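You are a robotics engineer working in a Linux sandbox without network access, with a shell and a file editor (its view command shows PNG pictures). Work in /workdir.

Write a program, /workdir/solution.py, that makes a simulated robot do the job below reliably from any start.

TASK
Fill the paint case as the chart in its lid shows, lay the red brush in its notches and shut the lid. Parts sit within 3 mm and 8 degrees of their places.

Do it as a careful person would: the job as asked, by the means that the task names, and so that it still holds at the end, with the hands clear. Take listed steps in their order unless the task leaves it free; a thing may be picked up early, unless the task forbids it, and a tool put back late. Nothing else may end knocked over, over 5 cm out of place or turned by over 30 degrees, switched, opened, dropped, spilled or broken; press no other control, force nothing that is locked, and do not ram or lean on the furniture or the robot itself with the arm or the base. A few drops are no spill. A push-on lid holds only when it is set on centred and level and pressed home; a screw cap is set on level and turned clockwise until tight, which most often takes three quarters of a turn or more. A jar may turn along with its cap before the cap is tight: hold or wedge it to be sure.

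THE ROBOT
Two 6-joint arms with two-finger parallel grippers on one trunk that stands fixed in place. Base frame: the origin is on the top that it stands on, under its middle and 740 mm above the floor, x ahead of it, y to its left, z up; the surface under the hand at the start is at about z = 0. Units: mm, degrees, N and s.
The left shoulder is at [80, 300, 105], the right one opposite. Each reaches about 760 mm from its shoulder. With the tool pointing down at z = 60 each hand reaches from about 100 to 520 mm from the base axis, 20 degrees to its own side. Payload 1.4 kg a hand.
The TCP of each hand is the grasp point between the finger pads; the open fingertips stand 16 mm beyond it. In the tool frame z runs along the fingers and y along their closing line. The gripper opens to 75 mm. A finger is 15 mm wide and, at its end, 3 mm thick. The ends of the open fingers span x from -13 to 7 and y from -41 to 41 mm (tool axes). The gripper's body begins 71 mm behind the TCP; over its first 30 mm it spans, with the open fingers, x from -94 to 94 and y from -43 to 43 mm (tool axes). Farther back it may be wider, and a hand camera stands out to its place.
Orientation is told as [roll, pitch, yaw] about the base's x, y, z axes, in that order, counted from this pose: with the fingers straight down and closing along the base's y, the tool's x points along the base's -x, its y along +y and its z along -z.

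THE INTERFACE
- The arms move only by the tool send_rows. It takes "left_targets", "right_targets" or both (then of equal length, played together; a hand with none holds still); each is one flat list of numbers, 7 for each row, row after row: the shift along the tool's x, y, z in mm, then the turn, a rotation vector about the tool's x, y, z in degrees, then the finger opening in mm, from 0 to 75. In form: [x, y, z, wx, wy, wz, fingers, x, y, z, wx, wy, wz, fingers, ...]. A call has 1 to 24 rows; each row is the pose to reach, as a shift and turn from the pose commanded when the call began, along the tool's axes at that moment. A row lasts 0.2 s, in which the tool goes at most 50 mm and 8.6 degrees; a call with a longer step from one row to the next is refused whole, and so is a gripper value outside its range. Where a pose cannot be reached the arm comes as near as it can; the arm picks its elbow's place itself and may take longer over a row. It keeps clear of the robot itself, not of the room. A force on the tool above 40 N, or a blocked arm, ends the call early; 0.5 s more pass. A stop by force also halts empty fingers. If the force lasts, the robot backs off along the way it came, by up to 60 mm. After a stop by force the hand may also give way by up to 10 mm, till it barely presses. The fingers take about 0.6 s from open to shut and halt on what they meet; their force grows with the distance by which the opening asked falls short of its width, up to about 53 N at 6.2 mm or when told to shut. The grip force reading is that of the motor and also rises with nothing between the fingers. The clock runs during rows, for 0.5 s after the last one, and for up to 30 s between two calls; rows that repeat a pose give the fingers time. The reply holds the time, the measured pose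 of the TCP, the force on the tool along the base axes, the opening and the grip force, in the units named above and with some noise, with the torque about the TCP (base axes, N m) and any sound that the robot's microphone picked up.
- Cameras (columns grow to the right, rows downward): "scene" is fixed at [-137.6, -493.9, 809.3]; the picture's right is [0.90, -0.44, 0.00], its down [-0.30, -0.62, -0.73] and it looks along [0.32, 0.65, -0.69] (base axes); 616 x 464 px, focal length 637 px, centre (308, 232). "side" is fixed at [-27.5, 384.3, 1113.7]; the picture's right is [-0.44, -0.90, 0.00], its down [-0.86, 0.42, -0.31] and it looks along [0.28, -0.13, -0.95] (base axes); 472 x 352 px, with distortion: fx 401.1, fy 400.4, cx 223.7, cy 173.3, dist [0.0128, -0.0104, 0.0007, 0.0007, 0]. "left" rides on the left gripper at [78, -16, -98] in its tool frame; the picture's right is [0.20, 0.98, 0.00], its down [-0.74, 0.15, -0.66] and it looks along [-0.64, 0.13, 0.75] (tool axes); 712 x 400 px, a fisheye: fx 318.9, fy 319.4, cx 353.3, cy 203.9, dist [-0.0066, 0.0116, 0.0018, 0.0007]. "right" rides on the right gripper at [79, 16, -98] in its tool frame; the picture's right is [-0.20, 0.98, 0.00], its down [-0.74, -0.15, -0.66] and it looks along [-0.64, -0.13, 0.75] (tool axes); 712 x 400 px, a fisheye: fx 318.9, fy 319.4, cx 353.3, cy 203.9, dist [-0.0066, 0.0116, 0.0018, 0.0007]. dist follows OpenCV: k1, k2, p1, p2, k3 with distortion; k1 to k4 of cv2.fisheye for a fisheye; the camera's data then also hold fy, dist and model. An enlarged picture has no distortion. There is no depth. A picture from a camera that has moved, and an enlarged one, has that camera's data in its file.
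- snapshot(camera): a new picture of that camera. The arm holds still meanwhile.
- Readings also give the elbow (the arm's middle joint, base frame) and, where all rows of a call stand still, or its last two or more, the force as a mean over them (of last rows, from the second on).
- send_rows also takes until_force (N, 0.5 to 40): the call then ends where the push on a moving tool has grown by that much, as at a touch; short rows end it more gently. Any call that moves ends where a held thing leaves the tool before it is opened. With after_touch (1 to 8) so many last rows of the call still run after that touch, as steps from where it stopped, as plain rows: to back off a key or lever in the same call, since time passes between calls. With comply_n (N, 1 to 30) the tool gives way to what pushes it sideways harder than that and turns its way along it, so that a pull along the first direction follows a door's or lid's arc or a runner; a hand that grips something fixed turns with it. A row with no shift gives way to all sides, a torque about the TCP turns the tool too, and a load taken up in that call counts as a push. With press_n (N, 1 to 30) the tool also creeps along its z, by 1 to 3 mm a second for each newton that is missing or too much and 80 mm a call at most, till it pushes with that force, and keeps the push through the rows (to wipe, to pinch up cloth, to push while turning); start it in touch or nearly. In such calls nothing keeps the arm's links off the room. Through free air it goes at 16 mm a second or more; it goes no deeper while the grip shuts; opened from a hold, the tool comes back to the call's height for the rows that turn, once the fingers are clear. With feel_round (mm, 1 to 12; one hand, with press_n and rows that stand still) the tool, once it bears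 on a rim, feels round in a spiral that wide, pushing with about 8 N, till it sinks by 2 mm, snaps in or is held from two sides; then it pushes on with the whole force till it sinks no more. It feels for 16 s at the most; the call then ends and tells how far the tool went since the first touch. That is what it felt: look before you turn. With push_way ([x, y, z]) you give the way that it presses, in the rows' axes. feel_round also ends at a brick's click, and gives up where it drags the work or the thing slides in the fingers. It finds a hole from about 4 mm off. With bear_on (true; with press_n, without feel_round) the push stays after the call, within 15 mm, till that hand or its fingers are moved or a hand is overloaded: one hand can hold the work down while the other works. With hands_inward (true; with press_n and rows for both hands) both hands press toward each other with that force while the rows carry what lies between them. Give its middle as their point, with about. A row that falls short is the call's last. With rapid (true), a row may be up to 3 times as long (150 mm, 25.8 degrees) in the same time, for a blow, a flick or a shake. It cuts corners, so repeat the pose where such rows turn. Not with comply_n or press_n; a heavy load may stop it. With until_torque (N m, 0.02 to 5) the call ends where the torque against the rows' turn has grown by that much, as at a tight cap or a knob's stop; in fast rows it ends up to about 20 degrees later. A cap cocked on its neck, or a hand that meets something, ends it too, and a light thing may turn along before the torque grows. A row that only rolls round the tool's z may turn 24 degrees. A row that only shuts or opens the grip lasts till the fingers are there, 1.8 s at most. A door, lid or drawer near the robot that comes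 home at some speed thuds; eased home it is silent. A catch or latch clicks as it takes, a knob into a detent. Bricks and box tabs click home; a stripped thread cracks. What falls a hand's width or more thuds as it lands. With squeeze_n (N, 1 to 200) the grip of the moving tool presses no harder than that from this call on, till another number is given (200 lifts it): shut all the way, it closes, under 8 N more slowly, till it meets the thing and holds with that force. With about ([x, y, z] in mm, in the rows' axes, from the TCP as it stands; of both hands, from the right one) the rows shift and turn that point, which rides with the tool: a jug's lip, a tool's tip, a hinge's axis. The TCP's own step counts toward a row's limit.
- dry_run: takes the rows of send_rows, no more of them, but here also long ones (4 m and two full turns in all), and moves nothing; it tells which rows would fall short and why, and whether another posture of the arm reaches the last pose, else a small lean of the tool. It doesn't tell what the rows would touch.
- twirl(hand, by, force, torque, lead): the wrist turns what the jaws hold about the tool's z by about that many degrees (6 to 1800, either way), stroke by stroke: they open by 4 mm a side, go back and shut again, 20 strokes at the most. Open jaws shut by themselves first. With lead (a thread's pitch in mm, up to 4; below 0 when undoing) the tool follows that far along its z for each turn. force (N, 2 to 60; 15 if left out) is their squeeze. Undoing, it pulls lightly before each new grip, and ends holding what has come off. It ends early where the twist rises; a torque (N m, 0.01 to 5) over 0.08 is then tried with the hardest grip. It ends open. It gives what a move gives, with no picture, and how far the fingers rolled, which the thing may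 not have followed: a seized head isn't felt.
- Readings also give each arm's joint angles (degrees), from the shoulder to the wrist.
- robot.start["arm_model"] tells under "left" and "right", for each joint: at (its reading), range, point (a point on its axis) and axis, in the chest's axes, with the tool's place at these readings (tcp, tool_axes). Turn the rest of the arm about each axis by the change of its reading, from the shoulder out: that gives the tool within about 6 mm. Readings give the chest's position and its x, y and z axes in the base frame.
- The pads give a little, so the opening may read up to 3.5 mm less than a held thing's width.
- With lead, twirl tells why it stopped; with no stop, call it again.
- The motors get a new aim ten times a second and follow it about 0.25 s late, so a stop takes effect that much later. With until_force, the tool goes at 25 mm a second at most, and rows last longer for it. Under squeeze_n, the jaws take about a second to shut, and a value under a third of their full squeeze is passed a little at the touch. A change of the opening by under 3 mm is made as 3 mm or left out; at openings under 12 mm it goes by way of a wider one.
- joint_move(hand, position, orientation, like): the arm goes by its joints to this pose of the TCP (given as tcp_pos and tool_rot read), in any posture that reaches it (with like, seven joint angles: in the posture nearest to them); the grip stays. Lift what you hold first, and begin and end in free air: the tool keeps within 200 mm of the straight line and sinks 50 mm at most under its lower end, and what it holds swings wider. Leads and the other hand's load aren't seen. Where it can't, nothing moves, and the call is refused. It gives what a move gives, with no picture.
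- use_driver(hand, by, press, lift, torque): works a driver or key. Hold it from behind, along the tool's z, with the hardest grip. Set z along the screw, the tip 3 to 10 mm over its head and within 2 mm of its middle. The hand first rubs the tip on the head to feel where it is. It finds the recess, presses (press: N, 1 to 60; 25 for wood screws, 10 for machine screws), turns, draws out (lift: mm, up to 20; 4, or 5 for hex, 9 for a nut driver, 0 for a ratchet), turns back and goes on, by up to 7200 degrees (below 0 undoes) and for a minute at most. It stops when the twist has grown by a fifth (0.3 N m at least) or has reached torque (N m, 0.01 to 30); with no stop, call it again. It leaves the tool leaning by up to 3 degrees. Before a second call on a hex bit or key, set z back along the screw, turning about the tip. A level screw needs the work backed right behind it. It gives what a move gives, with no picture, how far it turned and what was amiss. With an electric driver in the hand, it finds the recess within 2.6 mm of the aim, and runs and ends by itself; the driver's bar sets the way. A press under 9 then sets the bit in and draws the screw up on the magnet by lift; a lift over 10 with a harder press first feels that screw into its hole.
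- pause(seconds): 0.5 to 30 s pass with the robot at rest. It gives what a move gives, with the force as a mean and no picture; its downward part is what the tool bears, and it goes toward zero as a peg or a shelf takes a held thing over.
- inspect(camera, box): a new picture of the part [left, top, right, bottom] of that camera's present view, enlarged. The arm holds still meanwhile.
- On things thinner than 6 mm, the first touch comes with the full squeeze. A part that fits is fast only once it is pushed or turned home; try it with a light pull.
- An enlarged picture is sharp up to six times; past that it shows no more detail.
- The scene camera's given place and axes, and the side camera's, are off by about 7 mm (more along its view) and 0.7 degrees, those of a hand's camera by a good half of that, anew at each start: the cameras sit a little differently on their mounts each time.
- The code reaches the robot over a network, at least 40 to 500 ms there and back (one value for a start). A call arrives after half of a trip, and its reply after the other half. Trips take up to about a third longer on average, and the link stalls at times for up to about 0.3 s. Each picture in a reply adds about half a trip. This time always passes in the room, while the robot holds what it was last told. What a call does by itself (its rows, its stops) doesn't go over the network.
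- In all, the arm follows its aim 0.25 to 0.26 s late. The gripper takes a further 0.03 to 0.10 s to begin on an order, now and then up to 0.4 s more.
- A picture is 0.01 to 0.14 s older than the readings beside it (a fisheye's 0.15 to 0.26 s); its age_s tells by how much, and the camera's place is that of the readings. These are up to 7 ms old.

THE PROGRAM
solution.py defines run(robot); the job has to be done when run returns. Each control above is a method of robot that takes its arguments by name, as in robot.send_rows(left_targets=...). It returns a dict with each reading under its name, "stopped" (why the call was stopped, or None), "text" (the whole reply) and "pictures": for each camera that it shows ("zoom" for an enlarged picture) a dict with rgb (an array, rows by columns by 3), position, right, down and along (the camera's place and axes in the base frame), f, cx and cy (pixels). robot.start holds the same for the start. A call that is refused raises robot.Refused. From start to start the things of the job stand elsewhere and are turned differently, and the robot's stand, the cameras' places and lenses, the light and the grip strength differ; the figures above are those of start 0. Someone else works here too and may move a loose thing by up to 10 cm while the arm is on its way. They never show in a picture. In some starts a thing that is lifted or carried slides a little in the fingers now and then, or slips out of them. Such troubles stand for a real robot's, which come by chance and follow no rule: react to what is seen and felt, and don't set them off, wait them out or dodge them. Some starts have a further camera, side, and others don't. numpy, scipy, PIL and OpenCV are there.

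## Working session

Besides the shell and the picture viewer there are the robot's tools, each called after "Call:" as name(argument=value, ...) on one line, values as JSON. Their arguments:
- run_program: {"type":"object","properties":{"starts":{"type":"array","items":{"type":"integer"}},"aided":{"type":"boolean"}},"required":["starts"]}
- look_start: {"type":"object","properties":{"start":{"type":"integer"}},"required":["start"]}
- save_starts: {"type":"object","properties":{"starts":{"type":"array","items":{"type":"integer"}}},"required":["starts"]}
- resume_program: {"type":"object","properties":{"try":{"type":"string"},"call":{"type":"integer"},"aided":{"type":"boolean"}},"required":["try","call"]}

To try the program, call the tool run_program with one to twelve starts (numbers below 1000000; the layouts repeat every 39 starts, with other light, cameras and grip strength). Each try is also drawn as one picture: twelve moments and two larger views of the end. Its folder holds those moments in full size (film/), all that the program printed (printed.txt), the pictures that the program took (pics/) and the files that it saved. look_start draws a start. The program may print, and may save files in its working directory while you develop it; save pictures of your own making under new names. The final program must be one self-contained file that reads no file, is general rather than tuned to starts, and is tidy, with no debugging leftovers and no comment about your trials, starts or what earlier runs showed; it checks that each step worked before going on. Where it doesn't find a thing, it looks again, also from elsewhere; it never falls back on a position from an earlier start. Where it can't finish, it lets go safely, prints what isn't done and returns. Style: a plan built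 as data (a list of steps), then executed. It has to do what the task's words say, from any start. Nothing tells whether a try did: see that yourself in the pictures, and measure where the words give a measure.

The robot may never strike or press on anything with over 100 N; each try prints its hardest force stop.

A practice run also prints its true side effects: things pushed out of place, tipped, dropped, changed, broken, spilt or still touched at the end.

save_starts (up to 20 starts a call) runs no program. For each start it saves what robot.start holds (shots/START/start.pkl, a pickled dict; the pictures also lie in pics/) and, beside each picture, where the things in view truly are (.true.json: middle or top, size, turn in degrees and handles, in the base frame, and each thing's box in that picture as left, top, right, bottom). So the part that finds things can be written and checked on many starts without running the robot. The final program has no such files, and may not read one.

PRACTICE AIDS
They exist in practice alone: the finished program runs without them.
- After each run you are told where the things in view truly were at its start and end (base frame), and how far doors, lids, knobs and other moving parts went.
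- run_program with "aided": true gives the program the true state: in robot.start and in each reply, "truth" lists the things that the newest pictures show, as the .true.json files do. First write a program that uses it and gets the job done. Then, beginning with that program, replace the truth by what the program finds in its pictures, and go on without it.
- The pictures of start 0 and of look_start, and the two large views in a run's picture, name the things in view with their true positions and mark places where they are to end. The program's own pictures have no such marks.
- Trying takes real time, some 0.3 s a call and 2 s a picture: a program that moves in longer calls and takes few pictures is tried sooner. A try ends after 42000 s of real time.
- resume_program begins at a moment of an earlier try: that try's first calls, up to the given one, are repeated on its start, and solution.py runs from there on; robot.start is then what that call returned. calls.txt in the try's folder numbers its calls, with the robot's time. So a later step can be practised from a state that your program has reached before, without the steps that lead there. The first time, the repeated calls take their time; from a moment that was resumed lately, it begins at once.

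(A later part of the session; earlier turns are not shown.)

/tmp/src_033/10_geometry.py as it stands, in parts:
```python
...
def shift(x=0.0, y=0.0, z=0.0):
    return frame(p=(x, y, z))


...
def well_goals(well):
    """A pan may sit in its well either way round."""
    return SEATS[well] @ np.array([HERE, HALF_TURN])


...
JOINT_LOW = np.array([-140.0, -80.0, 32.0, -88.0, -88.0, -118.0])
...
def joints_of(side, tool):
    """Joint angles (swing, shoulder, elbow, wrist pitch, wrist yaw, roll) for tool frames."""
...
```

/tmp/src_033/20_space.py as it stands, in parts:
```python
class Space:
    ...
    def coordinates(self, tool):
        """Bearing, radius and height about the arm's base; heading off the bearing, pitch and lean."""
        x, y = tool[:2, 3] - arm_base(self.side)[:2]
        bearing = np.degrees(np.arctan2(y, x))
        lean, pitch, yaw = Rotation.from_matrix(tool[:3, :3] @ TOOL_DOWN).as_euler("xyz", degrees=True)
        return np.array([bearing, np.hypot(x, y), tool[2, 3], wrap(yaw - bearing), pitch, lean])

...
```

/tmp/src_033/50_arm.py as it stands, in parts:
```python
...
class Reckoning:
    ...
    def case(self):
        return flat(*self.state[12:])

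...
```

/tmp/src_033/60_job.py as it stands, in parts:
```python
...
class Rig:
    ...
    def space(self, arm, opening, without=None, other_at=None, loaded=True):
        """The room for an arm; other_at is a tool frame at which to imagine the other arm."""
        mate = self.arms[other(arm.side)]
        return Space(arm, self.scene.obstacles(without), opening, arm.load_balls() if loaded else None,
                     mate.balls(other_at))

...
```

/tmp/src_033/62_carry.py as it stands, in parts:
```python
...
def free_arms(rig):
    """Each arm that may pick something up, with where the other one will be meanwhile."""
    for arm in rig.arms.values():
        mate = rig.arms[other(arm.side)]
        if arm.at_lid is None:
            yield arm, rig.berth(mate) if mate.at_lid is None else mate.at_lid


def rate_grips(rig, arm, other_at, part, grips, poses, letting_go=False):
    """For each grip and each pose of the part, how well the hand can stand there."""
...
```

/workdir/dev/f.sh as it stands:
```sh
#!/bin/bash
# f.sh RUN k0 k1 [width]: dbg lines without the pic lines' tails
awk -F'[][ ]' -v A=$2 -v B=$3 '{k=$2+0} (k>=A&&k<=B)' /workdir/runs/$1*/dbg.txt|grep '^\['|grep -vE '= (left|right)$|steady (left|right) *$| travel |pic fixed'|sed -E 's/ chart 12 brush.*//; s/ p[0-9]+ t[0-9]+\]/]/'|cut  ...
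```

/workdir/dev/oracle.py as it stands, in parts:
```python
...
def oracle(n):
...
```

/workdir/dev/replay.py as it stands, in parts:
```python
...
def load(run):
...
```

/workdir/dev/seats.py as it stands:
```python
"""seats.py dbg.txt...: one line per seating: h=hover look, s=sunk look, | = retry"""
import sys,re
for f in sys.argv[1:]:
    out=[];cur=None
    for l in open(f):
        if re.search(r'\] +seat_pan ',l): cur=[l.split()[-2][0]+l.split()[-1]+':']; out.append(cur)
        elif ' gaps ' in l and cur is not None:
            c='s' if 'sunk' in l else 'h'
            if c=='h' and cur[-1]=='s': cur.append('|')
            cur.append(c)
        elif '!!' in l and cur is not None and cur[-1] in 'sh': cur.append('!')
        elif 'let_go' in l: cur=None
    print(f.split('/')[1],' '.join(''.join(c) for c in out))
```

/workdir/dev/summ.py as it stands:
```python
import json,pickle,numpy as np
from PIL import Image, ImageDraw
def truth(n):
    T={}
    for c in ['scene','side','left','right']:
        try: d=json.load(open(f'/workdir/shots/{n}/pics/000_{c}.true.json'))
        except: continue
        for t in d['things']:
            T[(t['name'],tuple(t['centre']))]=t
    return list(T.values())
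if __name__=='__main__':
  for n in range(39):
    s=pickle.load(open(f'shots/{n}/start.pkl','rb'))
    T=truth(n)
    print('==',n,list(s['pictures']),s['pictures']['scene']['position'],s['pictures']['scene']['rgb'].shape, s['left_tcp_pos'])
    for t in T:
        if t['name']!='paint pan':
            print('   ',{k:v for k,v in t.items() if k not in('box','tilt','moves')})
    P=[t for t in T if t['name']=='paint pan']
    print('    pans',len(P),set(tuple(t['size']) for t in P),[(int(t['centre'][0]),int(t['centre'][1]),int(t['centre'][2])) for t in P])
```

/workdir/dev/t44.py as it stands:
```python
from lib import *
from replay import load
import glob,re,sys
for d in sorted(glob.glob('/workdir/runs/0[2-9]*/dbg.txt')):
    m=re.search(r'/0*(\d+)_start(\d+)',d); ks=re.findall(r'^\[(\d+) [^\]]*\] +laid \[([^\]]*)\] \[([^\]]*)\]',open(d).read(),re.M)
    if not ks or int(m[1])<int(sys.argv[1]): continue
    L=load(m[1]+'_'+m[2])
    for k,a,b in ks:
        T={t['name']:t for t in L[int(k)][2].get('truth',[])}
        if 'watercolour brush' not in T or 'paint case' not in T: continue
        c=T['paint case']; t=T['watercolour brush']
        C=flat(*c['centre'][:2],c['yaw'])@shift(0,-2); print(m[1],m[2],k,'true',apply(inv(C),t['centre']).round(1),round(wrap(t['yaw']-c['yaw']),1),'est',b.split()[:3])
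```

Call:
run_program(starts=[115,113,60,83,65,61,46,92,95,64], aided=true)

```text
start 115: the program ran to its end; ended at 976 s after 534 calls; force stops 0; side effects: none; picture: runs/033_start115/film.png
truly, at the start (base frame, mm): paint case middle [498.0, 2.0, 9.0], turned -90.0 degrees; paint pan middle [386.0, -252.0, 8.0], turned -2.0 degrees; paint pan middle [216.0, -128.0, 8.0], turned 161.0 degrees; paint pan middle [243.0, 364.0, 8.0], turned -177.0 degrees; paint pan middle [302.0, -254.0, 8.0], turned 15.0 degrees; paint pan middle [210.0, 103.0, 8.0], turned 172.0 degrees; paint pan middle [184.0, 4.0, 8.0], turned 116.0 degrees; paint pan middle [384.0, 189.0, 8.0], turned -20.0 degrees; paint pan middle [341.0, -325.0, 8.0], turned 89.0 degrees; paint pan middle [34.0, -161.0, 8.0], turned 0.0 degrees; paint pan middle [226.0, -324.0, 8.0], turned -100.0 degrees; paint pan middle [122.0, 25.0, 8.0], turned 31.0 degrees; paint pan middle [282.0, 266.0, 8.0], turned -89.0 degrees; watercolour brush middle [349.0, -134.0, 18.0], turned -84.0 degrees; leaflet middle [554.0, 378.0, 133.0], turned -89.0 degrees; brush rest middle [349.0, -134.0, 10.0], turned -84.0 degrees
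truly, at the end (base frame, mm): paint case middle [498.0, 2.0, 9.0], turned -90.0 degrees; paint pan middle [539.0, 89.0, 14.0], turned 90.0 degrees; paint pan middle [538.0, 54.0, 14.0], turned -91.0 degrees; paint pan middle [538.0, 19.0, 14.0], turned 90.0 degrees; paint pan middle [538.0, -16.0, 14.0], turned 89.0 degrees; paint pan middle [538.0, -51.0, 14.0], turned 90.0 degrees; paint pan middle [537.0, -86.0, 14.0], turned -91.0 degrees; paint pan middle [483.0, 89.0, 14.0], turned -90.0 degrees; paint pan middle [482.0, 54.0, 14.0], turned 89.0 degrees; paint pan middle [482.0, 19.0, 14.0], turned 89.0 degrees; paint pan middle [482.0, -16.0, 14.0], turned -91.0 degrees; paint pan middle [482.0, -51.0, 14.0], turned -90.0 degrees; paint pan middle [482.0, -86.0, 14.0], turned 89.0 degrees; watercolour brush middle [439.0, 2.0, 15.0], turned -90.0 degrees; brush rest middle [349.0, -134.0, 10.0], turned -84.0 degrees; leaflet middle [554.0, 378.0, 133.0], turned -89.0 degrees
truly, parts that move: paint case lid turns from 0 (shut) to 112 (open) degrees: 112 at the start, -0 to 112 on the way, -0 at the end
The case is filled, the brush laid in and the lid shut.
calls 535 pics 206 clock 975.8 real 1408 robot 913

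start 113: the program ran to its end; ended at 1172 s after 537 calls; force stops 0; side effects: none; picture: runs/033_start113/film.png
truly, at the start (base frame, mm): paint case middle [282.0, 85.0, 9.0], turned -131.0 degrees; paint pan middle [20.0, -143.0, 8.0], turned 138.0 degrees; paint pan middle [369.0, -75.0, 8.0], turned -45.0 degrees; paint pan middle [410.0, 182.0, 8.0], turned -122.0 degrees; paint pan middle [359.0, -198.0, 8.0], turned 51.0 degrees; paint pan middle [407.0, 423.0, 8.0], turned 38.0 degrees; paint pan middle [541.0, 468.0, 8.0], turned -114.0 degrees; paint pan middle [480.0, 24.0, 8.0], turned -87.0 degrees; paint pan middle [98.0, -140.0, 8.0], turned -172.0 degrees; paint pan middle [36.0, 151.0, 8.0], turned -104.0 degrees; paint pan middle [-118.0, -24.0, 8.0], turned 161.0 degrees; paint pan middle [463.0, 194.0, 8.0], turned 36.0 degrees; paint pan middle [318.0, 293.0, 8.0], turned 30.0 degrees; watercolour brush middle [191.0, -141.0, 18.0], turned -135.0 degrees; paint case lid middle [375.0, 5.0, 84.0], turned to 112.0 degrees (shut 0.0, open 112.0); brush rest middle [191.0, -141.0, 10.0], turned -135.0 degrees
truly, at the end (base frame, mm): paint case middle [282.0, 84.0, 9.0], turned -131.0 degrees; paint pan middle [370.0, 124.0, 14.0], turned -131.0 degrees; paint pan middle [347.0, 98.0, 14.0], turned -131.0 degrees; paint pan middle [324.0, 71.0, 14.0], turned -130.0 degrees; paint pan middle [301.0, 45.0, 14.0], turned 50.0 degrees; paint pan middle [278.0, 19.0, 14.0], turned 49.0 degrees; paint pan middle [256.0, -8.0, 14.0], turned 50.0 degrees; paint pan middle [328.0, 161.0, 14.0], turned 50.0 degrees; paint pan middle [304.0, 135.0, 14.0], turned 50.0 degrees; paint pan middle [281.0, 108.0, 14.0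], turned -131.0 degrees; paint pan middle [259.0, 81.0, 14.0], turned 50.0 degrees; paint pan middle [236.0, 56.0, 14.0], turned 49.0 degrees; paint pan middle [213.0, 29.0, 14.0], turned -130.0 degrees; watercolour brush middle [238.0, 123.0, 15.0], turned -130.0 degrees; brush rest middle [191.0, -141.0, 10.0], turned -135.0 degrees; paint case lid middle [280.0, 86.0, 25.0], turned to -0.0 degrees (shut 0.0, open 112.0)
truly, parts that move: paint case lid turns from 0 (shut) to 112 (open) degrees: 112 at the start, -0 to 112 on the way, -0 at the end
The case is filled, the brush laid in and the lid shut.
calls 538 pics 197 clock 1171.8 real 1555 robot 1003

start 60: the program ran to its end; ended at 1159 s after 580 calls; force stops 1, the hardest at 40 N; side effects: none; picture: runs/033_start60/film.png
truly, at the start (base frame, mm): paint case middle [442.0, -56.0, 9.0], turned 6.0 degrees; paint pan middle [165.0, -107.0, 8.0], turned 127.0 degrees; paint pan middle [274.0, -93.0, 8.0], turned -119.0 degrees; paint pan middle [199.0, 45.0, 8.0], turned -86.0 degrees; paint pan middle [210.0, -313.0, 8.0], turned -81.0 degrees; paint pan middle [255.0, 229.0, 8.0], turned -119.0 degrees; paint pan middle [295.0, 158.0, 8.0], turned 18.0 degrees; paint pan middle [160.0, 312.0, 8.0], turned -40.0 degrees; paint pan middle [294.0, 80.0, 8.0], turned -108.0 degrees; paint pan middle [473.0, -236.0, 8.0], turned -4.0 degrees; paint pan middle [345.0, -366.0, 8.0], turned 93.0 degrees; paint pan middle [348.0, 319.0, 8.0], turned -119.0 degrees; paint pan middle [396.0, 186.0, 8.0], turned 178.0 degrees; watercolour brush middle [322.0, -252.0, 18.0], turned -120.0 degrees; brush rest middle [322.0, -252.0, 10.0], turned -120.0 degrees; leaflet middle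 [573.0, 313.0, 133.0], turned -83.0 degrees
truly, at the end (base frame, mm): paint case middle [442.0, -56.0, 9.0], turned 6.0 degrees; paint pan middle [351.0, -26.0, 14.0], turned 6.0 degrees; paint pan middle [386.0, -22.0, 14.0], turned -174.0 degrees; paint pan middle [421.0, -18.0, 14.0], turned 6.0 degrees; paint pan middle [455.0, -15.0, 14.0], turned 7.0 degrees; paint pan middle [491.0, -11.0, 14.0], turned -174.0 degrees; paint pan middle [525.0, -8.0, 14.0], turned 7.0 degrees; paint pan middle [357.0, -81.0, 14.0], turned 7.0 degrees; paint pan middle [392.0, -77.0, 14.0], turned 7.0 degrees; paint pan middle [427.0, -74.0, 14.0], turned 5.0 degrees; paint pan middle [462.0, -70.0, 14.0], turned -174.0 degrees; paint pan middle [496.0, -67.0, 14.0], turned -174.0 degrees; paint pan middle [531.0, -63.0, 14.0], turned 6.0 degrees; watercolour brush middle [447.0, -116.0, 15.0], turned 6.0 degrees; brush rest middle [322.0, -252.0, 10.0], turned -120.0 degrees; leaflet middle [573.0, 313.0, 133.0], turned -83.0 degrees
truly, parts that move: paint case lid turns from 0 (shut) to 112 (open) degrees: 112 at the start, -0 to 112 on the way, -0 at the end
fill well 5 of the front row: the pan was not where it had been
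fill well 6 of the front row: stopped in row 1 (left hand): the force on the tool passed its limit at 40 N (the readings are from after the stop); the commanded pose is now the measured one
The case is filled, the brush laid in and the lid shut.
calls 581 pics 212 clock 1159.2 real 1610 robot 1067

start 83: the program ran to its end; ended at 1404 s after 588 calls; force stops 0; side effects: none; picture: runs/033_start83/film.png
truly, at the start (base frame, mm): paint case middle [367.0, 138.0, 9.0], turned 8.0 degrees; paint pan middle [289.0, -135.0, 8.0], turned 173.0 degrees; paint pan middle [87.0, -133.0, 8.0], turned -99.0 degrees; paint pan middle [174.0, 109.0, 8.0], turned 129.0 degrees; paint pan middle [459.0, -182.0, 8.0], turned 80.0 degrees; paint pan middle [375.0, 348.0, 8.0], turned -80.0 degrees; paint pan middle [163.0, 234.0, 8.0], turned 34.0 degrees; paint pan middle [265.0, -15.0, 8.0], turned -84.0 degrees; paint pan middle [273.0, -218.0, 8.0], turned -14.0 degrees; paint pan middle [199.0, -104.0, 8.0], turned -175.0 degrees; paint pan middle [348.0, 451.0, 8.0], turned -113.0 degrees; paint pan middle [101.0, 469.0, 8.0], turned 84.0 degrees; watercolour brush middle [380.0, -123.0, 18.0], turned -77.0 degrees; paint case lid middle [349.0, 260.0, 84.0], turned to 112.0 degrees (shut 0.0, open 112.0); brush rest middle [380.0, -123.0, 10.0], turned -77.0 degrees; leaflet middle [608.0, 479.0, 133.0], turned -93.0 degrees
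truly, at the end (base frame, mm): paint case middle [370.0, 140.0, 9.0], turned 7.0 degrees; paint pan middle [278.0, 169.0, 14.0], turned -173.0 degrees; paint pan middle [313.0, 174.0, 14.0], turned 7.0 degrees; paint pan middle [347.0, 178.0, 14.0], turned -173.0 degrees; paint pan middle [382.0, 182.0, 14.0], turned 7.0 degrees; paint pan middle [417.0, 186.0, 14.0], turned 7.0 degrees; paint pan middle [451.0, 190.0, 14.0], turned 7.0 degrees; paint pan middle [285.0, 114.0, 14.0], turned 6.0 degrees; paint pan middle [320.0, 118.0, 14.0], turned 7.0 degrees; paint pan middle [354.0, 122.0, 14.0], turned 7.0 degrees; paint pan middle [389.0, 127.0, 14.0], turned 7.0 degrees; paint pan middle [423.0, 131.0, 14.0], turned -173.0 degrees; paint pan middle [458.0, 135.0, 14.0], turned 7.0 degrees; watercolour brush middle [378.0, 82.0, 15.0], turned 8.0 degrees; brush rest middle [377.0, -124.0, 10.0], turned -78.0 degrees; paint case lid middle [370.0, 137.0, 25.0], turned to -0.0 degrees (shut 0.0, open 112.0)
truly, parts that move: paint case lid turns from 0 (shut) to 112 (open) degrees: 112 at the start, -0 to 112 on the way, -0 at the end
fetch out pans from behind the lid: the lid is not between the fingers
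fill well 3 of the back row: the pan was not where it had been
fill well 6 of the front row: it is not found, or no hand can take it
fill well 6 of the front row: the pan does not sit in its well
lay the brush in its notches: the brush does not lie right in its notches
The case is filled, the brush laid in and the lid shut.
calls 589 pics 218 clock 1403.4 real 1801 robot 1187

start 65: the program ran to its end; ended at 1123 s after 564 calls; force stops 0; side effects: none; picture: runs/033_start65/film.png
truly, at the start (base frame, mm): paint case middle [345.0, -123.0, 9.0], turned -91.0 degrees; paint pan middle [478.0, -173.0, 8.0], turned -41.0 degrees; paint pan middle [152.0, -189.0, 8.0], turned -75.0 degrees; paint pan middle [195.0, -122.0, 8.0], turned -12.0 degrees; paint pan middle [249.0, -520.0, 8.0], turned -104.0 degrees; paint pan middle [403.0, 117.0, 8.0], turned -173.0 degrees; paint pan middle [306.0, 309.0, 8.0], turned 90.0 degrees; paint pan middle [446.0, 249.0, 8.0], turned 57.0 degrees; paint pan middle [270.0, -360.0, 8.0], turned 154.0 degrees; paint pan middle [218.0, -440.0, 8.0], turned 95.0 degrees; paint pan middle [461.0, -387.0, 8.0], turned -114.0 degrees; paint pan middle [206.0, 154.0, 8.0], turned 54.0 degrees; paint pan middle [285.0, 79.0, 8.0], turned 32.0 degrees; watercolour brush middle [354.0, -352.0, 18.0], turned -58.0 degrees; brush rest middle [354.0, -352.0, 10.0], turned -58.0 degrees; paint case lid middle [468.0, -125.0, 84.0], turned to 112.0 degrees (shut 0.0, open 112.0)
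truly, at the end (base frame, mm): paint case middle [345.0, -123.0, 9.0], turned -91.0 degrees; paint pan middle [386.0, -37.0, 14.0], turned 89.0 degrees; paint pan middle [385.0, -72.0, 14.0], turned -91.0 degrees; paint pan middle [384.0, -107.0, 14.0], turned 89.0 degrees; paint pan middle [384.0, -142.0, 14.0], turned 89.0 degrees; paint pan middle [384.0, -176.0, 14.0], turned 89.0 degrees; paint pan middle [383.0, -211.0, 14.0], turned -91.0 degrees; paint pan middle [330.0, -35.0, 14.0], turned -91.0 degrees; paint pan middle [329.0, -71.0, 14.0], turned 89.0 degrees; paint pan middle [329.0, -106.0, 14.0], turned -91.0 degrees; paint pan middle [328.0, -141.0, 14.0], turned -91.0 degrees; paint pan middle [328.0, -176.0, 14.0], turned 89.0 degrees; paint pan middle [327.0, -210.0, 14.0], turned 89.0 degrees; watercolour brush middle [285.0, -123.0, 15.0], turned -91.0 degrees; brush rest middle [350.0, -355.0, 10.0], turned -57.0 degrees; paint case lid middle [342.0, -123.0, 25.0], turned to -0.0 degrees (shut 0.0, open 112.0)
truly, parts that move: paint case lid turns from 0 (shut) to 112 (open) degrees: 112 at the start, -0 to 112 on the way, -0 at the end
fill well 6 of the back row: the pan did not go into its well
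The case is filled, the brush laid in and the lid shut.
calls 565 pics 214 clock 1122.4 real 1523 robot 1009

start 61: the program ran to its end; ended at 584 s after 275 calls; force stops 0; side effects: none; picture: runs/033_start61/film.png
truly, at the start (base frame, mm): paint case middle [502.0, -42.0, 9.0], turned 167.0 degrees; paint pan middle [300.0, -336.0, 8.0], turned 168.0 degrees; paint pan middle [239.0, -135.0, 8.0], turned -141.0 degrees; paint pan middle [199.0, -39.0, 8.0], turned 73.0 degrees; paint pan middle [231.0, -344.0, 8.0], turned -73.0 degrees; paint pan middle [395.0, 237.0, 8.0], turned -46.0 degrees; paint pan middle [160.0, 17.0, 8.0], turned 168.0 degrees; paint pan middle [54.0, 75.0, 8.0], turned 58.0 degrees; paint pan middle [269.0, 91.0, 8.0], turned 124.0 degrees; paint pan middle [324.0, -229.0, 8.0], turned 133.0 degrees; paint pan middle [217.0, -263.0, 8.0], turned 71.0 degrees; paint pan middle [103.0, 163.0, 8.0], turned -103.0 degrees; paint pan middle [274.0, 35.0, 8.0], turned 128.0 degrees; watercolour brush middle [421.0, -245.0, 18.0], turned -123.0 degrees; brush rest middle [421.0, -245.0, 10.0], turned -123.0 degrees; paint case lid middle [474.0, -162.0, 84.0], turned to 112.0 degrees (shut 0.0, open 112.0)
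truly, at the end (base frame, mm): paint case middle [502.0, -42.0, 9.0], turned 167.0 degrees; paint pan middle [579.0, -102.0, 14.0], turned 167.0 degrees; paint pan middle [545.0, -94.0, 14.0], turned 167.0 degrees; paint pan middle [510.0, -86.0, 14.0], turned -13.0 degrees; paint pan middle [476.0, -78.0, 14.0], turned -13.0 degrees; paint pan middle [442.0, -69.0, 14.0], turned -14.0 degrees; paint pan middle [408.0, -61.0, 14.0], turned 167.0 degrees; paint pan middle [54.0, 75.0, 8.0], turned 58.0 degrees; paint pan middle [269.0, 91.0, 8.0], turned 124.0 degrees; paint pan middle [324.0, -229.0, 8.0], turned 133.0 degrees; paint pan middle [217.0, -263.0, 8.0], turned 71.0 degrees; paint pan middle [103.0, 163.0, 8.0], turned -103.0 degrees; paint pan middle [274.0, 35.0, 8.0], turned 128.0 degrees; watercolour brush middle [421.0, -245.0, 18.0], turned -123.0 degrees; brush rest middle [421.0, -245.0, 10.0], turned -123.0 degrees; paint case lid middle [474.0, -162.0, 84.0], turned to 112.0 degrees (shut 0.0, open 112.0)
truly, parts that move: paint case lid turns from 0 (shut) to 112 (open) degrees: 112 at the start, 112 to 112 on the way, 112 at the end
fill well 2 of the back row: the fingers did not close on the pan
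fill well 1 of the front row: it is not found, or no hand can take it
fill well 1 of the front row: it is not found, or no hand can take it
fill well 1 of the front row: it is not found, or no hand can take it
fill well 1 of the front row: it is not found, or no hand can take it
fill well 1 of the front row: it is not found, or no hand can take it
fill well 1 of the front row: it is not found, or no hand can take it
fill well 1 of the front row: it is not found, or no hand can take it
Not done: fill well 1 of the front row; fill well 2 of the front row; fill well 3 of the front row; fill well 4 of the front row; fill well 5 of the front row; fill well 6 of the front row; lay the brush in its notches; shut the lid
calls 276 pics 122 clock 584.2 real 868 robot 476

start 46: the program ran to its end; ended at 1201 s after 600 calls; force stops 0; side effects: none; picture: runs/033_start46/film.png
truly, at the start (base frame, mm): paint case middle [440.0, -37.0, 9.0], turned 149.0 degrees; paint pan middle [126.0, -22.0, 8.0], turned -103.0 degrees; paint pan middle [541.0, -216.0, 8.0], turned -179.0 degrees; paint pan middle [344.0, 382.0, 8.0], turned 122.0 degrees; paint pan middle [344.0, -341.0, 8.0], turned -120.0 degrees; paint pan middle [113.0, 78.0, 8.0], turned -115.0 degrees; paint pan middle [190.0, 37.0, 8.0], turned 174.0 degrees; paint pan middle [343.0, 183.0, 8.0], turned -121.0 degrees; paint pan middle [157.0, -292.0, 8.0], turned -44.0 degrees; paint pan middle [214.0, -343.0, 8.0], turned -170.0 degrees; paint pan middle [361.0, -244.0, 8.0], turned -63.0 degrees; paint pan middle [232.0, 262.0, 8.0], turned -161.0 degrees; paint pan middle [410.0, 165.0, 8.0], turned 76.0 degrees; watercolour brush middle [451.0, -272.0, 18.0], turned -100.0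 degrees; brush rest middle [451.0, -272.0, 10.0], turned -100.0 degrees; leaflet middle [559.0, 325.0, 133.0], turned -90.0 degrees
truly, at the end (base frame, mm): paint case middle [440.0, -37.0, 9.0], turned 149.0 degrees; paint pan middle [493.0, -116.0, 14.0], turned 149.0 degrees; paint pan middle [463.0, -98.0, 14.0], turned 149.0 degrees; paint pan middle [434.0, -80.0, 14.0], turned 148.0 degrees; paint pan middle [404.0, -62.0, 14.0], turned 149.0 degrees; paint pan middle [374.0, -43.0, 14.0], turned -31.0 degrees; paint pan middle [344.0, -25.0, 14.0], turned 149.0 degrees; paint pan middle [523.0, -68.0, 14.0], turned 149.0 degrees; paint pan middle [493.0, -50.0, 14.0], turned 149.0 degrees; paint pan middle [463.0, -32.0, 14.0], turned -32.0 degrees; paint pan middle [433.0, -14.0, 14.0], turned -31.0 degrees; paint pan middle [403.0, 4.0, 14.0], turned 149.0 degrees; paint pan middle [373.0, 23.0, 14.0], turned 149.0 degrees; watercolour brush middle [470.0, 13.0, 15.0], turned 149.0 degrees; brush rest middle [452.0, -272.0, 10.0], turned -100.0 degrees; leaflet middle [559.0, 325.0, 133.0], turned -90.0 degrees
truly, parts that move: paint case lid turns from 0 (shut) to 112 (open) degrees: 112 at the start, -0 to 112 on the way, -0 at the end
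fill well 1 of the front row: the pan did not go into its well
lay the brush in its notches: the brush does not lie right in its notches
lay the brush in its notches: the brush was not where it had been
The case is filled, the brush laid in and the lid shut.
calls 601 pics 222 clock 1201.0 real 1705 robot 1114

start 92: the program ran to its end; ended at 1006 s after 526 calls; force stops 0; side effects: none; picture: runs/033_start92/film.png
truly, at the start (base frame, mm): paint case middle [294.0, -176.0, 9.0], turned -90.0 degrees; paint pan middle [314.0, -479.0, 8.0], turned -28.0 degrees; paint pan middle [421.0, -234.0, 8.0], turned -11.0 degrees; paint pan middle [202.0, 53.0, 8.0], turned -112.0 degrees; paint pan middle [229.0, -536.0, 8.0], turned -82.0 degrees; paint pan middle [315.0, 36.0, 8.0], turned -111.0 degrees; paint pan middle [162.0, -82.0, 8.0], turned -146.0 degrees; paint pan middle [378.0, 41.0, 8.0], turned -44.0 degrees; paint pan middle [143.0, -361.0, 8.0], turned -108.0 degrees; paint pan middle [100.0, -164.0, 8.0], turned -56.0 degrees; paint pan middle [323.0, -326.0, 8.0], turned -90.0 degrees; paint pan middle [115.0, 99.0, 8.0], turned -139.0 degrees; paint pan middle [253.0, 163.0, 8.0], turned -71.0 degrees; watercolour brush middle [385.0, -415.0, 18.0], turned -90.0 degrees; paint case lid middle [417.0, -177.0, 84.0], turned to 112.0 degrees (shut 0.0, open 112.0); brush rest middle [385.0, -415.0, 10.0], turned -90.0 degrees
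truly, at the end (base frame, mm): paint case middle [294.0, -177.0, 9.0], turned -90.0 degrees; paint pan middle [335.0, -90.0, 14.0], turned 90.0 degrees; paint pan middle [334.0, -124.0, 14.0], turned -90.0 degrees; paint pan middle [334.0, -160.0, 14.0], turned -90.0 degrees; paint pan middle [334.0, -194.0, 14.0], turned 89.0 degrees; paint pan middle [334.0, -229.0, 14.0], turned -90.0 degrees; paint pan middle [334.0, -265.0, 14.0], turned 90.0 degrees; paint pan middle [278.0, -89.0, 14.0], turned -89.0 degrees; paint pan middle [278.0, -124.0, 14.0], turned -91.0 degrees; paint pan middle [278.0, -159.0, 14.0], turned -90.0 degrees; paint pan middle [278.0, -194.0, 14.0], turned 90.0 degrees; paint pan middle [278.0, -229.0, 14.0], turned -90.0 degrees; paint pan middle [278.0, -264.0, 14.0], turned -90.0 degrees; watercolour brush middle [235.0, -177.0, 15.0], turned -90.0 degrees; brush rest middle [385.0, -415.0, 10.0], turned -90.0 degrees; paint case lid middle [291.0, -177.0, 25.0], turned to -0.0 degrees (shut 0.0, open 112.0)
truly, parts that move: paint case lid turns from 0 (shut) to 112 (open) degrees: 112 at the start, -0 to 112 on the way, -0 at the end
fill well 6 of the front row: the case was not where it had been
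fill well 6 of the front row: the pan cannot be put in as it is held
lay the brush in its notches: the brush does not lie right in its notches
The case is filled, the brush laid in and the lid shut.
calls 527 pics 198 clock 1006.1 real 1432 robot 909

start 95: the program ran to its end; ended at 740 s after 358 calls; force stops 0; side effects: none; picture: runs/033_start95/film.png
truly, at the start (base frame, mm): paint case middle [521.0, -66.0, 9.0], turned -179.0 degrees; paint pan middle [306.0, -413.0, 8.0], turned 115.0 degrees; paint pan middle [165.0, -267.0, 8.0], turned -139.0 degrees; paint pan middle [136.0, -12.0, 8.0], turned 12.0 degrees; paint pan middle [159.0, -433.0, 8.0], turned -1.0 degrees; paint pan middle [346.0, 163.0, 8.0], turned -51.0 degrees; paint pan middle [149.0, 75.0, 8.0], turned -55.0 degrees; paint pan middle [325.0, 278.0, 8.0], turned 50.0 degrees; paint pan middle [245.0, 95.0, 8.0], turned -19.0 degrees; paint pan middle [485.0, -286.0, 8.0], turned -68.0 degrees; paint pan middle [314.0, -50.0, 8.0], turned 6.0 degrees; paint pan middle [448.0, 118.0, 8.0], turned 142.0 degrees; paint pan middle [279.0, 189.0, 8.0], turned -172.0 degrees; watercolour brush middle [386.0, -255.0, 18.0], turned -66.0 degrees; brush rest middle [386.0, -255.0, 10.0], turned -66.0 degrees; paint case lid middle [523.0, -190.0, 84.0], turned to 112.0 degrees (shut 0.0, open 112.0)
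truly, at the end (base frame, mm): paint case middle [521.0, -67.0, 9.0], turned -179.0 degrees; paint pan middle [609.0, -106.0, 14.0], turned -179.0 degrees; paint pan middle [574.0, -107.0, 14.0], turned -179.0 degrees; paint pan middle [539.0, -107.0, 14.0], turned -179.0 degrees; paint pan middle [504.0, -107.0, 14.0], turned 1.0 degrees; paint pan middle [469.0, -108.0, 14.0], turned -179.0 degrees; paint pan middle [434.0, -108.0, 14.0], turned -180.0 degrees; paint pan middle [325.0, 278.0, 8.0], turned 50.0 degrees; paint pan middle [245.0, 95.0, 8.0], turned -19.0 degrees; paint pan middle [485.0, -286.0, 8.0], turned -68.0 degrees; paint pan middle [314.0, -50.0, 8.0], turned 6.0 degrees; paint pan middle [448.0, 118.0, 8.0], turned 142.0 degrees; paint pan middle [279.0, 189.0, 8.0], turned -172.0 degrees; watercolour brush middle [386.0, -255.0, 18.0], turned -66.0 degrees; brush rest middle [386.0, -255.0, 10.0], turned -66.0 degrees; leaflet middle [613.0, 335.0, 133.0], turned -90.0 degrees
truly, parts that move: paint case lid turns from 0 (shut) to 112 (open) degrees: 112 at the start, 112 to 112 on the way, 112 at the end
fill well 1 of the back row: the pan was not where it had been
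fill well 1 of the front row: it is not found, or no hand can take it
fill well 1 of the front row: it is not found, or no hand can take it
fill well 1 of the front row: it is not found, or no hand can take it
fill well 1 of the front row: it is not found, or no hand can take it
fill well 1 of the front row: it is not found, or no hand can take it
fill well 1 of the front row: it is not found, or no hand can take it
fill well 1 of the front row: it is not found, or no hand can take it
Not done: fill well 1 of the front row; fill well 2 of the front row; fill well 3 of the front row; fill well 4 of the front row; fill well 5 of the front row; fill well 6 of the front row; lay the brush in its notches; shut the lid
calls 359 pics 151 clock 740.1 real 1098 robot 597

start 64: the program ran to its end; ended at 1278 s after 579 calls; force stops 0; side effects: none; picture: runs/033_start64/film.png
truly, at the start (base frame, mm): paint case middle [395.0, 144.0, 9.0], turned 178.0 degrees; paint pan middle [399.0, 271.0, 8.0], turned -121.0 degrees; paint pan middle [132.0, 142.0, 8.0], turned 86.0 degrees; paint pan middle [143.0, 440.0, 8.0], turned 146.0 degrees; paint pan middle [599.0, 37.0, 8.0], turned -121.0 degrees; paint pan middle [234.0, 427.0, 8.0], turned 42.0 degrees; paint pan middle [432.0, 332.0, 8.0], turned -15.0 degrees; paint pan middle [436.0, 561.0, 8.0], turned 83.0 degrees; paint pan middle [362.0, -20.0, 8.0], turned 177.0 degrees; paint pan middle [94.0, -91.0, 8.0], turned -9.0 degrees; paint pan middle [228.0, -198.0, 8.0], turned 61.0 degrees; paint pan middle [228.0, 371.0, 8.0], turned -64.0 degrees; paint pan middle [343.0, 444.0, 8.0], turned -81.0 degrees; watercolour brush middle [427.0, -95.0, 18.0], turned -98.0 degrees; brush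 rest middle [427.0, -95.0, 10.0], turned -98.0 degrees; paint case lid middle [390.0, 21.0, 84.0], turned to 112.0 degrees (shut 0.0, open 112.0)
truly, at the end (base frame, mm): paint case middle [396.0, 145.0, 9.0], turned 177.0 degrees; paint pan middle [482.0, 101.0, 14.0], turned 177.0 degrees; paint pan middle [447.0, 103.0, 14.0], turned 177.0 degrees; paint pan middle [412.0, 104.0, 14.0], turned -3.0 degrees; paint pan middle [377.0, 106.0, 14.0], turned 177.0 degrees; paint pan middle [342.0, 107.0, 14.0], turned -3.0 degrees; paint pan middle [307.0, 109.0, 14.0], turned -3.0 degrees; paint pan middle [484.0, 157.0, 14.0], turned -3.0 degrees; paint pan middle [449.0, 159.0, 14.0], turned 177.0 degrees; paint pan middle [414.0, 160.0, 14.0], turned -3.0 degrees; paint pan middle [380.0, 162.0, 14.0], turned 178.0 degrees; paint pan middle [345.0, 163.0, 14.0], turned -3.0 degrees; paint pan middle [343.0, 444.0, 8.0], turned -81.0 degrees; watercolour brush middle [427.0, -95.0, 18.0], turned -98.0 degrees; brush rest middle [427.0, -95.0, 10.0], turned -98.0 degrees; leaflet middle [309.0, 420.0, -197.0], turned -90.0 degrees
truly, parts that move: paint case lid turns from 0 (shut) to 112 (open) degrees: 112 at the start, 53 to 112 on the way, 112 at the end
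fill well 4 of the front row: the pan was not where it had been
fill well 4 of the front row: it is not found, or no hand can take it
fill well 4 of the front row: it is not found, or no hand can take it
fill well 4 of the front row: it is not found, or no hand can take it
fill well 4 of the front row: it is not found, or no hand can take it
fill well 4 of the front row: it is not found, or no hand can take it
fill well 4 of the front row: it is not found, or no hand can take it
Not done: fill well 4 of the front row; fill well 6 of the front row; lay the brush in its notches; shut the lid
calls 580 pics 234 clock 1278.0 real 1774 robot 1127
```

```bash
cd /workdir
cd dev; k=$(grep 'attempt fill well 1 of the front' ../runs/033_start61/dbg.txt | head -1 | awk -F'[][ ]' '{print $2}'); ./f.sh 033_start61 $((k-2)) $((k+4)) 150 | head -12; echo; k=$(grep 'attempt fill well 1 of the front' ../runs/033_start95/dbg.txt | head -1 | awk -F'[][ ]' '{print $2}'); ./f.sh 033_start95 $((k-2)) $((k+4)) 150 | head -12; grep -E 'pic (left|right)' ../runs/033_start95/dbg.txt | tail -30 | sed -E 's/.*pic (left|right).*\[(.*)\]$/\1 \2/' | sort | uniq | head -6;  grep -E 'pic (left|right)' ../runs/033_start61/dbg.txt | tail -30 | sed -E 's/.*pic (left|right).*\[(.*)\]$/\1 \2/' | sort | uniq | head -4; echo; k=$(grep '!! Setback it is not' ../runs/033_start64/dbg.txt | head -1 | awk -F'[][ ]' '{print $2}'); grep -nE 'attempt|!!|lodged' ../runs/033_start64/dbg.txt | sed -E 's/ p[0-9]+ t[0-9]+\] +/] /' | awk -F'[][ ]' '$2>370' | head -40 | cut -c1-120
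```

```text
[202]   confirm_seat right pan(418 -64 7 y166 t1) 5
[203]    lodged 5 [ 0.9  0.2 -0.3 -0.  -2.  -0.1]
[203] attempt fill well 1 of the front row
[203]  look_where_it_fell 
[203]  move_aside pan(63 71 0 y58 t0) -inf 
[203]  view
[205]   pic right case None pans 6 as 6
[205]  move_aside pan(64 76 0 y58 t0) -inf 
[205]  view
[207]   pic right case ('0.81', (10, 0)) pans 6 as 6
[207]  move_aside pan(64 76 0 y58 t0) -inf 
[207]  view

[283]   confirm_seat right pan(443 -94 7 y-177 t1) 5
[284]    lodged 5 [ 0.8  0.2 -0.2 -0.  -2.3 -0.3]
[284] attempt fill well 1 of the front row
[284]  look_where_it_fell 
[284]  move_aside pan(316 283 0 y53 t0) -inf 
[284]  view
[286]   pic left case ('0.74', (20, 2)) pans 6 as 6
[286]  move_aside pan(320 287 0 y53 t0) -inf 
[286]  view
[288]   pic left case ('0.70', (20, 2)) pans 6 as 6
[288]  move_aside pan(322 287 0 y54 t0) -inf 
[288]  view
left  2.9  0.   0.1  1.9 -2.  -0.8
left  2.9  0.1  0.   1.9 -2.  -0.8
left  2.9  0.1 -0.   2.1 -2.1 -1. 
left  2.9  0.1 -0.1  2.1 -2.1 -1. 
left  3.   0.   0.   2.  -2.1 -0.9
left  3.   0.   0.1  1.7 -2.  -0.7
right -0.1  0.  -0.1 -2.4 -0.  -3.1
right -0.1  0.  -0.1 -2.5  0.1 -3.1
right -0.1 -0.  -0.2 -2.6  0.1 -3.1
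right -0.1 -0.1 -0.2 -2.3  0.1 -3.3

323:[379] lodged 2 [-0.   0.2 -0.5  1.1 -1.  -1. ]
324:[379] lodged 3 [ 0.1 -0.3  0.   0.1 -0.1 -0.1]
325:[379] lodged 7 [ 0.9 -0.3 -0.2  0.  -2.2 -0. ]
326:[379] lodged 8 [ 0.9 -0.3 -0.2 -0.7 -2.3 -0.1]
327:[379] attempt fill well 4 of the front row
366:[454] lodged 2 [-0.7 -0.1 -0.3 -0.2  0.1 -0. ]
367:[454] lodged 3 [ 0.  -0.4 -0.  -0.1  0.1  0.1]
368:[454] lodged 8 [ 0.  -0.2 -0.1 -0.1 -0.2 -0.3]
369:[454] lodged 9 [-0.1  0.1  0.   0.2  0.1  0.4]
370:[454] attempt fill well 5 of the front row
405:[515] lodged 3 [-0.2 -0.4 -0.1 -0.2  0.3  0.3]
406:[515] lodged 4 [-0.1  0.1 -0.3  0.2 -0.5 -0.4]
407:[515] lodged 9 [-2.3  0.5  3.4  0.8 13.7 -0.9]
408:[515] lodged 10 [-0.  -0.1 -0.1  0.1 -0.9 -0.4]
409:[515] attempt fill well 4 of the front row
415:[518] !! Moved the pan was not where it had been
419:[518] attempt fill well 4 of the front row
449:[528] attempt fill well 4 of the front row
479:[538] attempt fill well 4 of the front row
509:[548] attempt fill well 4 of the front row
539:[558] attempt fill well 4 of the front row
569:[568] attempt fill well 4 of the front row
599:[578] attempt draw the hands back
```

```bash
cd /workdir/dev; cat > t46.py <<'EOF'
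from lib import *
from replay import load
import sys
L=load(sys.argv[1]); side=sys.argv[2]
for k in range(int(sys.argv[3]),int(sys.argv[4])):
    name,kw,r=L[k]
    if name=='send_rows' and side+'_targets' in kw:
        R=np.reshape(kw[side+'_targets'],(-1,7)); q=r.get(side+'_joint angles') or r.get(side+'_joint_angles')
        print(k,len(R),R[-1,:6].round(1),'pos',np.round(r[side+'_tcp_pos'],1),'F',np.round(r[side+'_ft_force']),'q',np.round(q)[[1,3,4]] if q is not None else list(r))
EOF
grep -E 'seat_pan right 6|!!' ../runs/032_start56/dbg.txt | cut -c1-90 | head -12; k=$(grep -E 'seat_pan right 6' ../runs/032_start56/dbg.txt | tail -1 | awk -F'[][ ]' '{print $2}'); python t46.py 32_56 right $k $((k+30)) | cut -c1-150;  ./f.sh 032_start56 $k $((k+30)) | grep gaps | cut -c1-100
```

```text
[127 p59 t197]    !! Moved the pan was not where it had been
[315 p125 t508]  seat_pan right 6
[320 p128 t516]   !! Moved the case was not where it had been
[320 p128 t516]  seat_pan right 6
[322 p129 t520]   !! Moved the case was not where it had been
[330 p131 t535]   !! Setback stopped in row 2 (right hand): the force on the tool passed i
[344 p136 t555]   !! Moved the pan was not where it had been
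[350 p140 t572]   !! Moved the pan was not where it had been
[356 p144 t587]   !! Moved the pan was not where it had been
[362 p148 t600]   !! Moved the pan was not where it had been
[374 p153 t627]  seat_pan right 6
[376 p154 t630]    !! Moved the case was not where it had been
379 5 [-42.5 -41.1  47.4   1.8  -0.3   3.3] pos [585.3 -51.6  45.2] F [-6. -3. -1.] q [54. 48. 45.]
382 8 [ 4.5  7.7 10.6 -4.1 -6.8  2.5] pos [586.5 -44.   29.1] F [10.  6. -1.] q [47. 67. 26.]
384 6 [-2.8 -2.5 -1.   0.1 -0.8  0.6] pos [587.5 -45.4  30.4] F [ 7.  4. -1.] q [47. 68. 24.]
386 3 [ 3.2 -0.2  3.3 -0.   0.   0. ] pos [588.3 -46.1  28.6] F [4. 3. 1.] q [47. 69. 23.]
387 2 [ 2.  -0.1  2.  -0.   0.   0. ] pos [588.2 -46.3  26.8] F [3. 3. 2.] q [47. 69. 23.]
388 2 [ 0.7 -0.   0.8 -0.   0.   0. ] pos [588.3 -45.9  25.7] F [-5. -3. -0.] q [47. 69. 23.]
389 5 [ 3.1 -6.3 -3.5 -0.   0.   0. ] pos [585.9 -49.5  24.9] F [ 8.  5. -0.] q [45. 72. 20.]
391 18 [ 1.   3.   6.4  4.1  6.3 -3.1] pos [591.6 -46.7  26.8] F [-8. -4.  2.] q [54. 54. 37.]
393 4 [-7.4 -1.4 -7.6 -0.  -0.5  0.2] pos [589.9 -49.   30.7] F [-3. -2. -3.] q [54. 52. 40.]
395 7 [ 0.5  4.2 -2.2 -3.6 -5.5  2.6] pos [586.5 -44.8  30.5] F [7. 5. 0.] q [47. 68. 25.]
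397 6 [-2.  -1.6  0.9 -0.4 -0.2  0.5] pos [588.1 -46.7  30.7] F [ 6.  5. -1.] q [47. 68. 24.]
399 3 [ 3.5 -0.2  3.6  0.  -0.  -0. ] pos [588.7 -46.4  28.4] F [2. 2. 1.] q [47. 69. 23.]
400 2 [ 1.9 -0.1  2.   0.  -0.  -0. ] pos [589.1 -46.7  27.1] F [0. 2. 3.] q [47. 69. 22.]
401 2 [ 1.  -0.1  1.1  0.  -0.  -0. ] pos [588.4 -46.5  25. ] F [-4. -2.  1.] q [47. 70. 22.]
402 5 [ 3.7 -4.8 -3.9 -0.   0.   0. ] pos [586.1 -49.2  23.6] F [ 5.  4. -1.] q [46. 72. 20.]
404 18 [ 0.   2.9  5.4  4.   6.3 -2.8] pos [591.5 -46.3  26.4] F [-7. -5.  3.] q [54. 54. 36.]
406 4 [-7.4 -0.9 -7.7 -0.4 -0.6  0.2] pos [590.3 -48.   29.8] F [ 2.  2. -2.] q [54. 52. 39.]
[381]   gaps [-2.2 -6.3] h 17.9 pan [ 2.5  6.9 17.7  0.4 -0.7 -0.6] held [ 7.6  0.1 22.8] 
[383]   gaps [1.3 5.4] h 1.5 pan [-0.5 -5.   3.9 -4.2  5.2  0.8] held [ 7.5  0.1 22.8] 
[385]   gaps [1.7 3.7] h 3.0 pan [-1.  -3.2  5.8 -4.8  6.   0.2] held [ 7.7  0.1 22.6] 
[390]   gaps [0.2 0.5] h -2.2 pan [ 0.7  0.1  1.  -5.7  6.8  0.5] held [ 7.7  0.1 22.6] sunk
[392]   gaps [ 5.6 -1.7] h 0.8 pan [-5.1  2.3  1.3 -0.4  1.7 -0.2] held [ 7.7  0.1 22.6] sunk
[394]   gaps [ 2.5 -3.3] h 3.1 pan [-2.1  3.8  3.2  0.   0.6 -0.3] held [ 7.6  0.1 22.7] 
[396]   gaps [0.8 4.3] h 3.4 pan [-0.1 -3.8  5.8 -3.9  5.8  0.3] held [ 7.6  0.1 22.7] 
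[398]   gaps [2.5 2.2] h 3.4 pan [-1.7 -1.6  6.2 -4.7  6.1  0.3] held [ 7.6  0.1 22.7] 
[403]   gaps [0.5 0.6] h -3.4 pan [ 0.4 -0.  -0.3 -5.4  6.8  0.6] held [ 7.6  0.1 22.7] sunk
[405]   gaps [ 5.3 -0.2] h 0.3 pan [-4.9  0.8  1.  -1.   1.8 -0.1] held [ 7.6  0.1 22.7] sunk
[407]   gaps [ 3.  -1.5] h 2.3 pan [-2.6  2.1  2.6 -0.4  1.  -0.3] held [ 7.5  0.1 22.7] 
```

```bash
cd /workdir/dev; cat > t47.py <<'EOF'
import oracle as O, sys, lib
from lib import *
lib.JOINT_LOW[2]=14
for n,d in ((17,15),(22,12)):
    rig=O.oracle(n); sc=rig.scene; sc.case=shift(d)@sc.case; pan=sc.pans[0]
    for k in range(6): sc.filled[k]=pan
    grips=pan.grips(pan.pose); goals=sc.case@well_goals(6); out=[]
    for arm,other_at in free_arms(rig):
        R=rate_grips(rig,arm,other_at,pan,grips,goals[:1],True)[:,0]
        for g,r in zip(grips,R):
            if r>-99:
                t=goals[0]@g.squared; sp=rig.space(arm,40); out.append((round(r+g.liking),arm.side,g.width,sp.coordinates(t)[3:5].round(),'elbow %.0f'%joints_of(arm.side,t)[2],'cam z %.0f'%(t@arm.mount)[2,3]))
    print(n); [print('  ',*o) for o in sorted(out,key=lambda o:-o[0])]
EOF
OMP_NUM_THREADS=1 python t47.py
```

```text
17
   -3 right 36.0 [-23. -40.] elbow 44 cam z 55
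22
   -3 right 36.0 [-39. -40.] elbow 43 cam z 54
```

```bash
cd /workdir/dev; OMP_NUM_THREADS=1 python t44.py 33; for s in 115 113 60 83 65 61 46 92 95 64; do python seats.py ../runs/033_start$s/dbg.txt | cut -c5-400; done; cat replay.py | head -50
```

```text
33 113 517 true [ -0.6 -56.8  15. ] 1.0 est ['-0.4', '-56.7', '14.9']
33 115 513 true [ -0. -57.  15.] 0.0 est ['-0.1', '-57.4', '15.2']
33 46 547 true [  7.8 -57.5  15. ] -1.0 est ['-14.6', '-54.2', '-1.1']
33 46 557 true [  7.8 -57.5  15. ] -1.0 est ['7.2', '-56.3', '15.1']
33 46 579 true [  0.  -56.3  15. ] 0.0 est ['0.1', '-56.', '15.3']
33 60 560 true [ -1.3 -58.2  15. ] 0.0 est ['-0.8', '-57.4', '14.8']
33 65 543 true [  1. -58.  15.] 0.0 est ['-0.2', '-57.4', '15.1']
33 83 542 true [ -0.2 -57.4  15. ] 0.0 est ['0.4', '-57.4', '14.7']
33 83 547 true [ -0.2 -57.4  15. ] 0.0 est ['2.9', '-60.9', '9.8']
33 83 568 true [  0.9 -56.5  15. ] 1.0 est ['0.8', '-57.5', '14.9']
33 92 501 true [  0. -57.  15.] 0.0 est ['2.1', '-58.', '16.7']
33 92 506 true [  0. -57.  15.] 0.0 est ['0.1', '-56.8', '15.1']
 l0:hhhss l1:hhhsss l2:hhsssss r3:hhhss r4:hhhsss r5:hhsssss l6:hhhss r7:hhhssss r8:hhhsss r9:hhhss r10:hhhsss|hhsss r11:hhhsssss|hhhssssss|hhhhss
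 l0:hhss r1:hhhss l2:hhss r3:hhhssss l4:hhhss l5:hhhss r6:hhss l7:hhhssss l8:hhhhss r9:hhhss l10:hhhsss l11:hhhss
 r0:hhhsss r1:hhhss l2:hhhsss r3:hhhsss l4:hhhsss|hhhsss r5:hhhss l6:hhhs|hhsss r7:hhhss r8:hhss r9:hhsss r10:hhhss|hhhss|hhhss r11:hhhsss
 r0:hhhss l1:hhhsss l2:hhss l3:hhsss l4:hhhsss l5:hhsss l6:hhss l7:hhhsss r8:hhhss l9:hhsss l10:hhsss l11:hhssss
 r0:hhhss r1:hhsss r2:hhsss r3:hhhss r4:hhhsss r5:hhhss|hhhs|hhs|hhs! r5:hhss l6:hhhssss r7:hhhsss r8:hhhssss r9:hhsss r10:hhhss r11:hhhhhhhhsss
 r0:hhss r1:hhhss r2:hhss r3:hhhsss l4:hhhsssss r5:hhhsss
 r0:hhss r1:hhsss l2:hhhss r3:hhhss r4:hhhss r5:hhss r6:hhssss|hhhss|hhhsss|hhhs! r6:hhhsss r7:hhs|hhss r8:hhhss|hhsss r9:hhss l10:hhhsss l11:hhhsss
 r0:hhhss r1:hhhsss r2:hhss r3:hhss r4:hhssss r5:hhhhss l6:hhhsss r7:hhsss r8:hhss r9:hhss r10:hhsss r11:hh! r11: r11:hhhssssss
 r0:hhsss r1:hhsssss r2:hhhsssss r3:hhhsss r4:hhhsss r5:hhhss
 l0:hhhhss l1:hhhss|hhsss l2:hhss l3:hhhsss l4:hhhss l5:hhhss l6:hhhsss l7:hhsss l8:hhhss l9:hhhsss|hhsss|hhhsss|hhhss l10:hhhhhsss|hhhsss|hhhsss
"""replay(run, upto) -> namespace with RIG after replaying logged replies; own=True uses the run's own solution.py"""
import sys,glob,pickle,os,time,cv2,numpy as np
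class End(BaseException): pass
def folder(run):
    r,_,s=str(run).partition("_"); return sorted(glob.glob("/workdir/runs/%03d_%s"%(int(r),"start"+s if s else "*")))[0]
def load(run):
    d=folder(run); L=pickle.load(open(d+'/log.pkl','rb'))
    files=sorted(glob.glob(d+'/pics/*.png'),key=lambda f:(int(os.path.basename(f).split('_')[0]),f)); k=0
    first=[f for f in files if os.path.basename(f).startswith('000_')]; rest=[f for f in files if f not in first]
    resumed=L[0][2]['clock']>1
    for c,p in L[0][2]['pictures'].items(): p['file']=rest.pop(0) if resumed else d+'/pics/000_%s.png'%c
    for n,kw,r in L[1:]:
        for c,p in r.get('pictures',{}).items(): p['file']=rest[k]; k+=1
    return L
def full(r):
    r=dict(r); r['pictures']={c:dict(p,rgb=cv2.imread(p['file'])[...,::-1].copy()) for c,p in r.get('pictures',{}).items()}; r.setdefault('text',''); return r
class Replay:
    class Refused(Exception): pass
    def __init__(s,run,upto=10**9): s.L=load(run); s.k=0; s.upto=upto; s.start=full(s.L[0][2])
    def __getattr__(s,name):
        def call(**kw):
            s.k+=1
            if s.k>s.upto or s.k>=len(s.L): raise End()
            if s.L[s.k][0]!=name: print('DIVERGED at',s.k,name,s.L[s.k][0]); raise End()
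            return full(s.L[s.k][2])
        return call
def space(own=None,live=False):
    G={'__name__':'sol'}
    if own: exec(compile(open(folder(own)+'/solution.py').read(),'sol','exec'),G)
    else:
        for f in sorted(glob.glob('/workdir/src/*.py'))+['/workdir/dev/harness.py']: exec(compile(open(f).read(),f,'exec'),G)
    G['LIVE']=live
    return G
def replay(run,upto=10**9,own=False,live=False,G=None):
    G=G or space(run if own else None,live); G['PX']=G['Proxy'](Replay(run,upto))
    try: G['_run'](G['PX'])
    except End: pass
    return G
```

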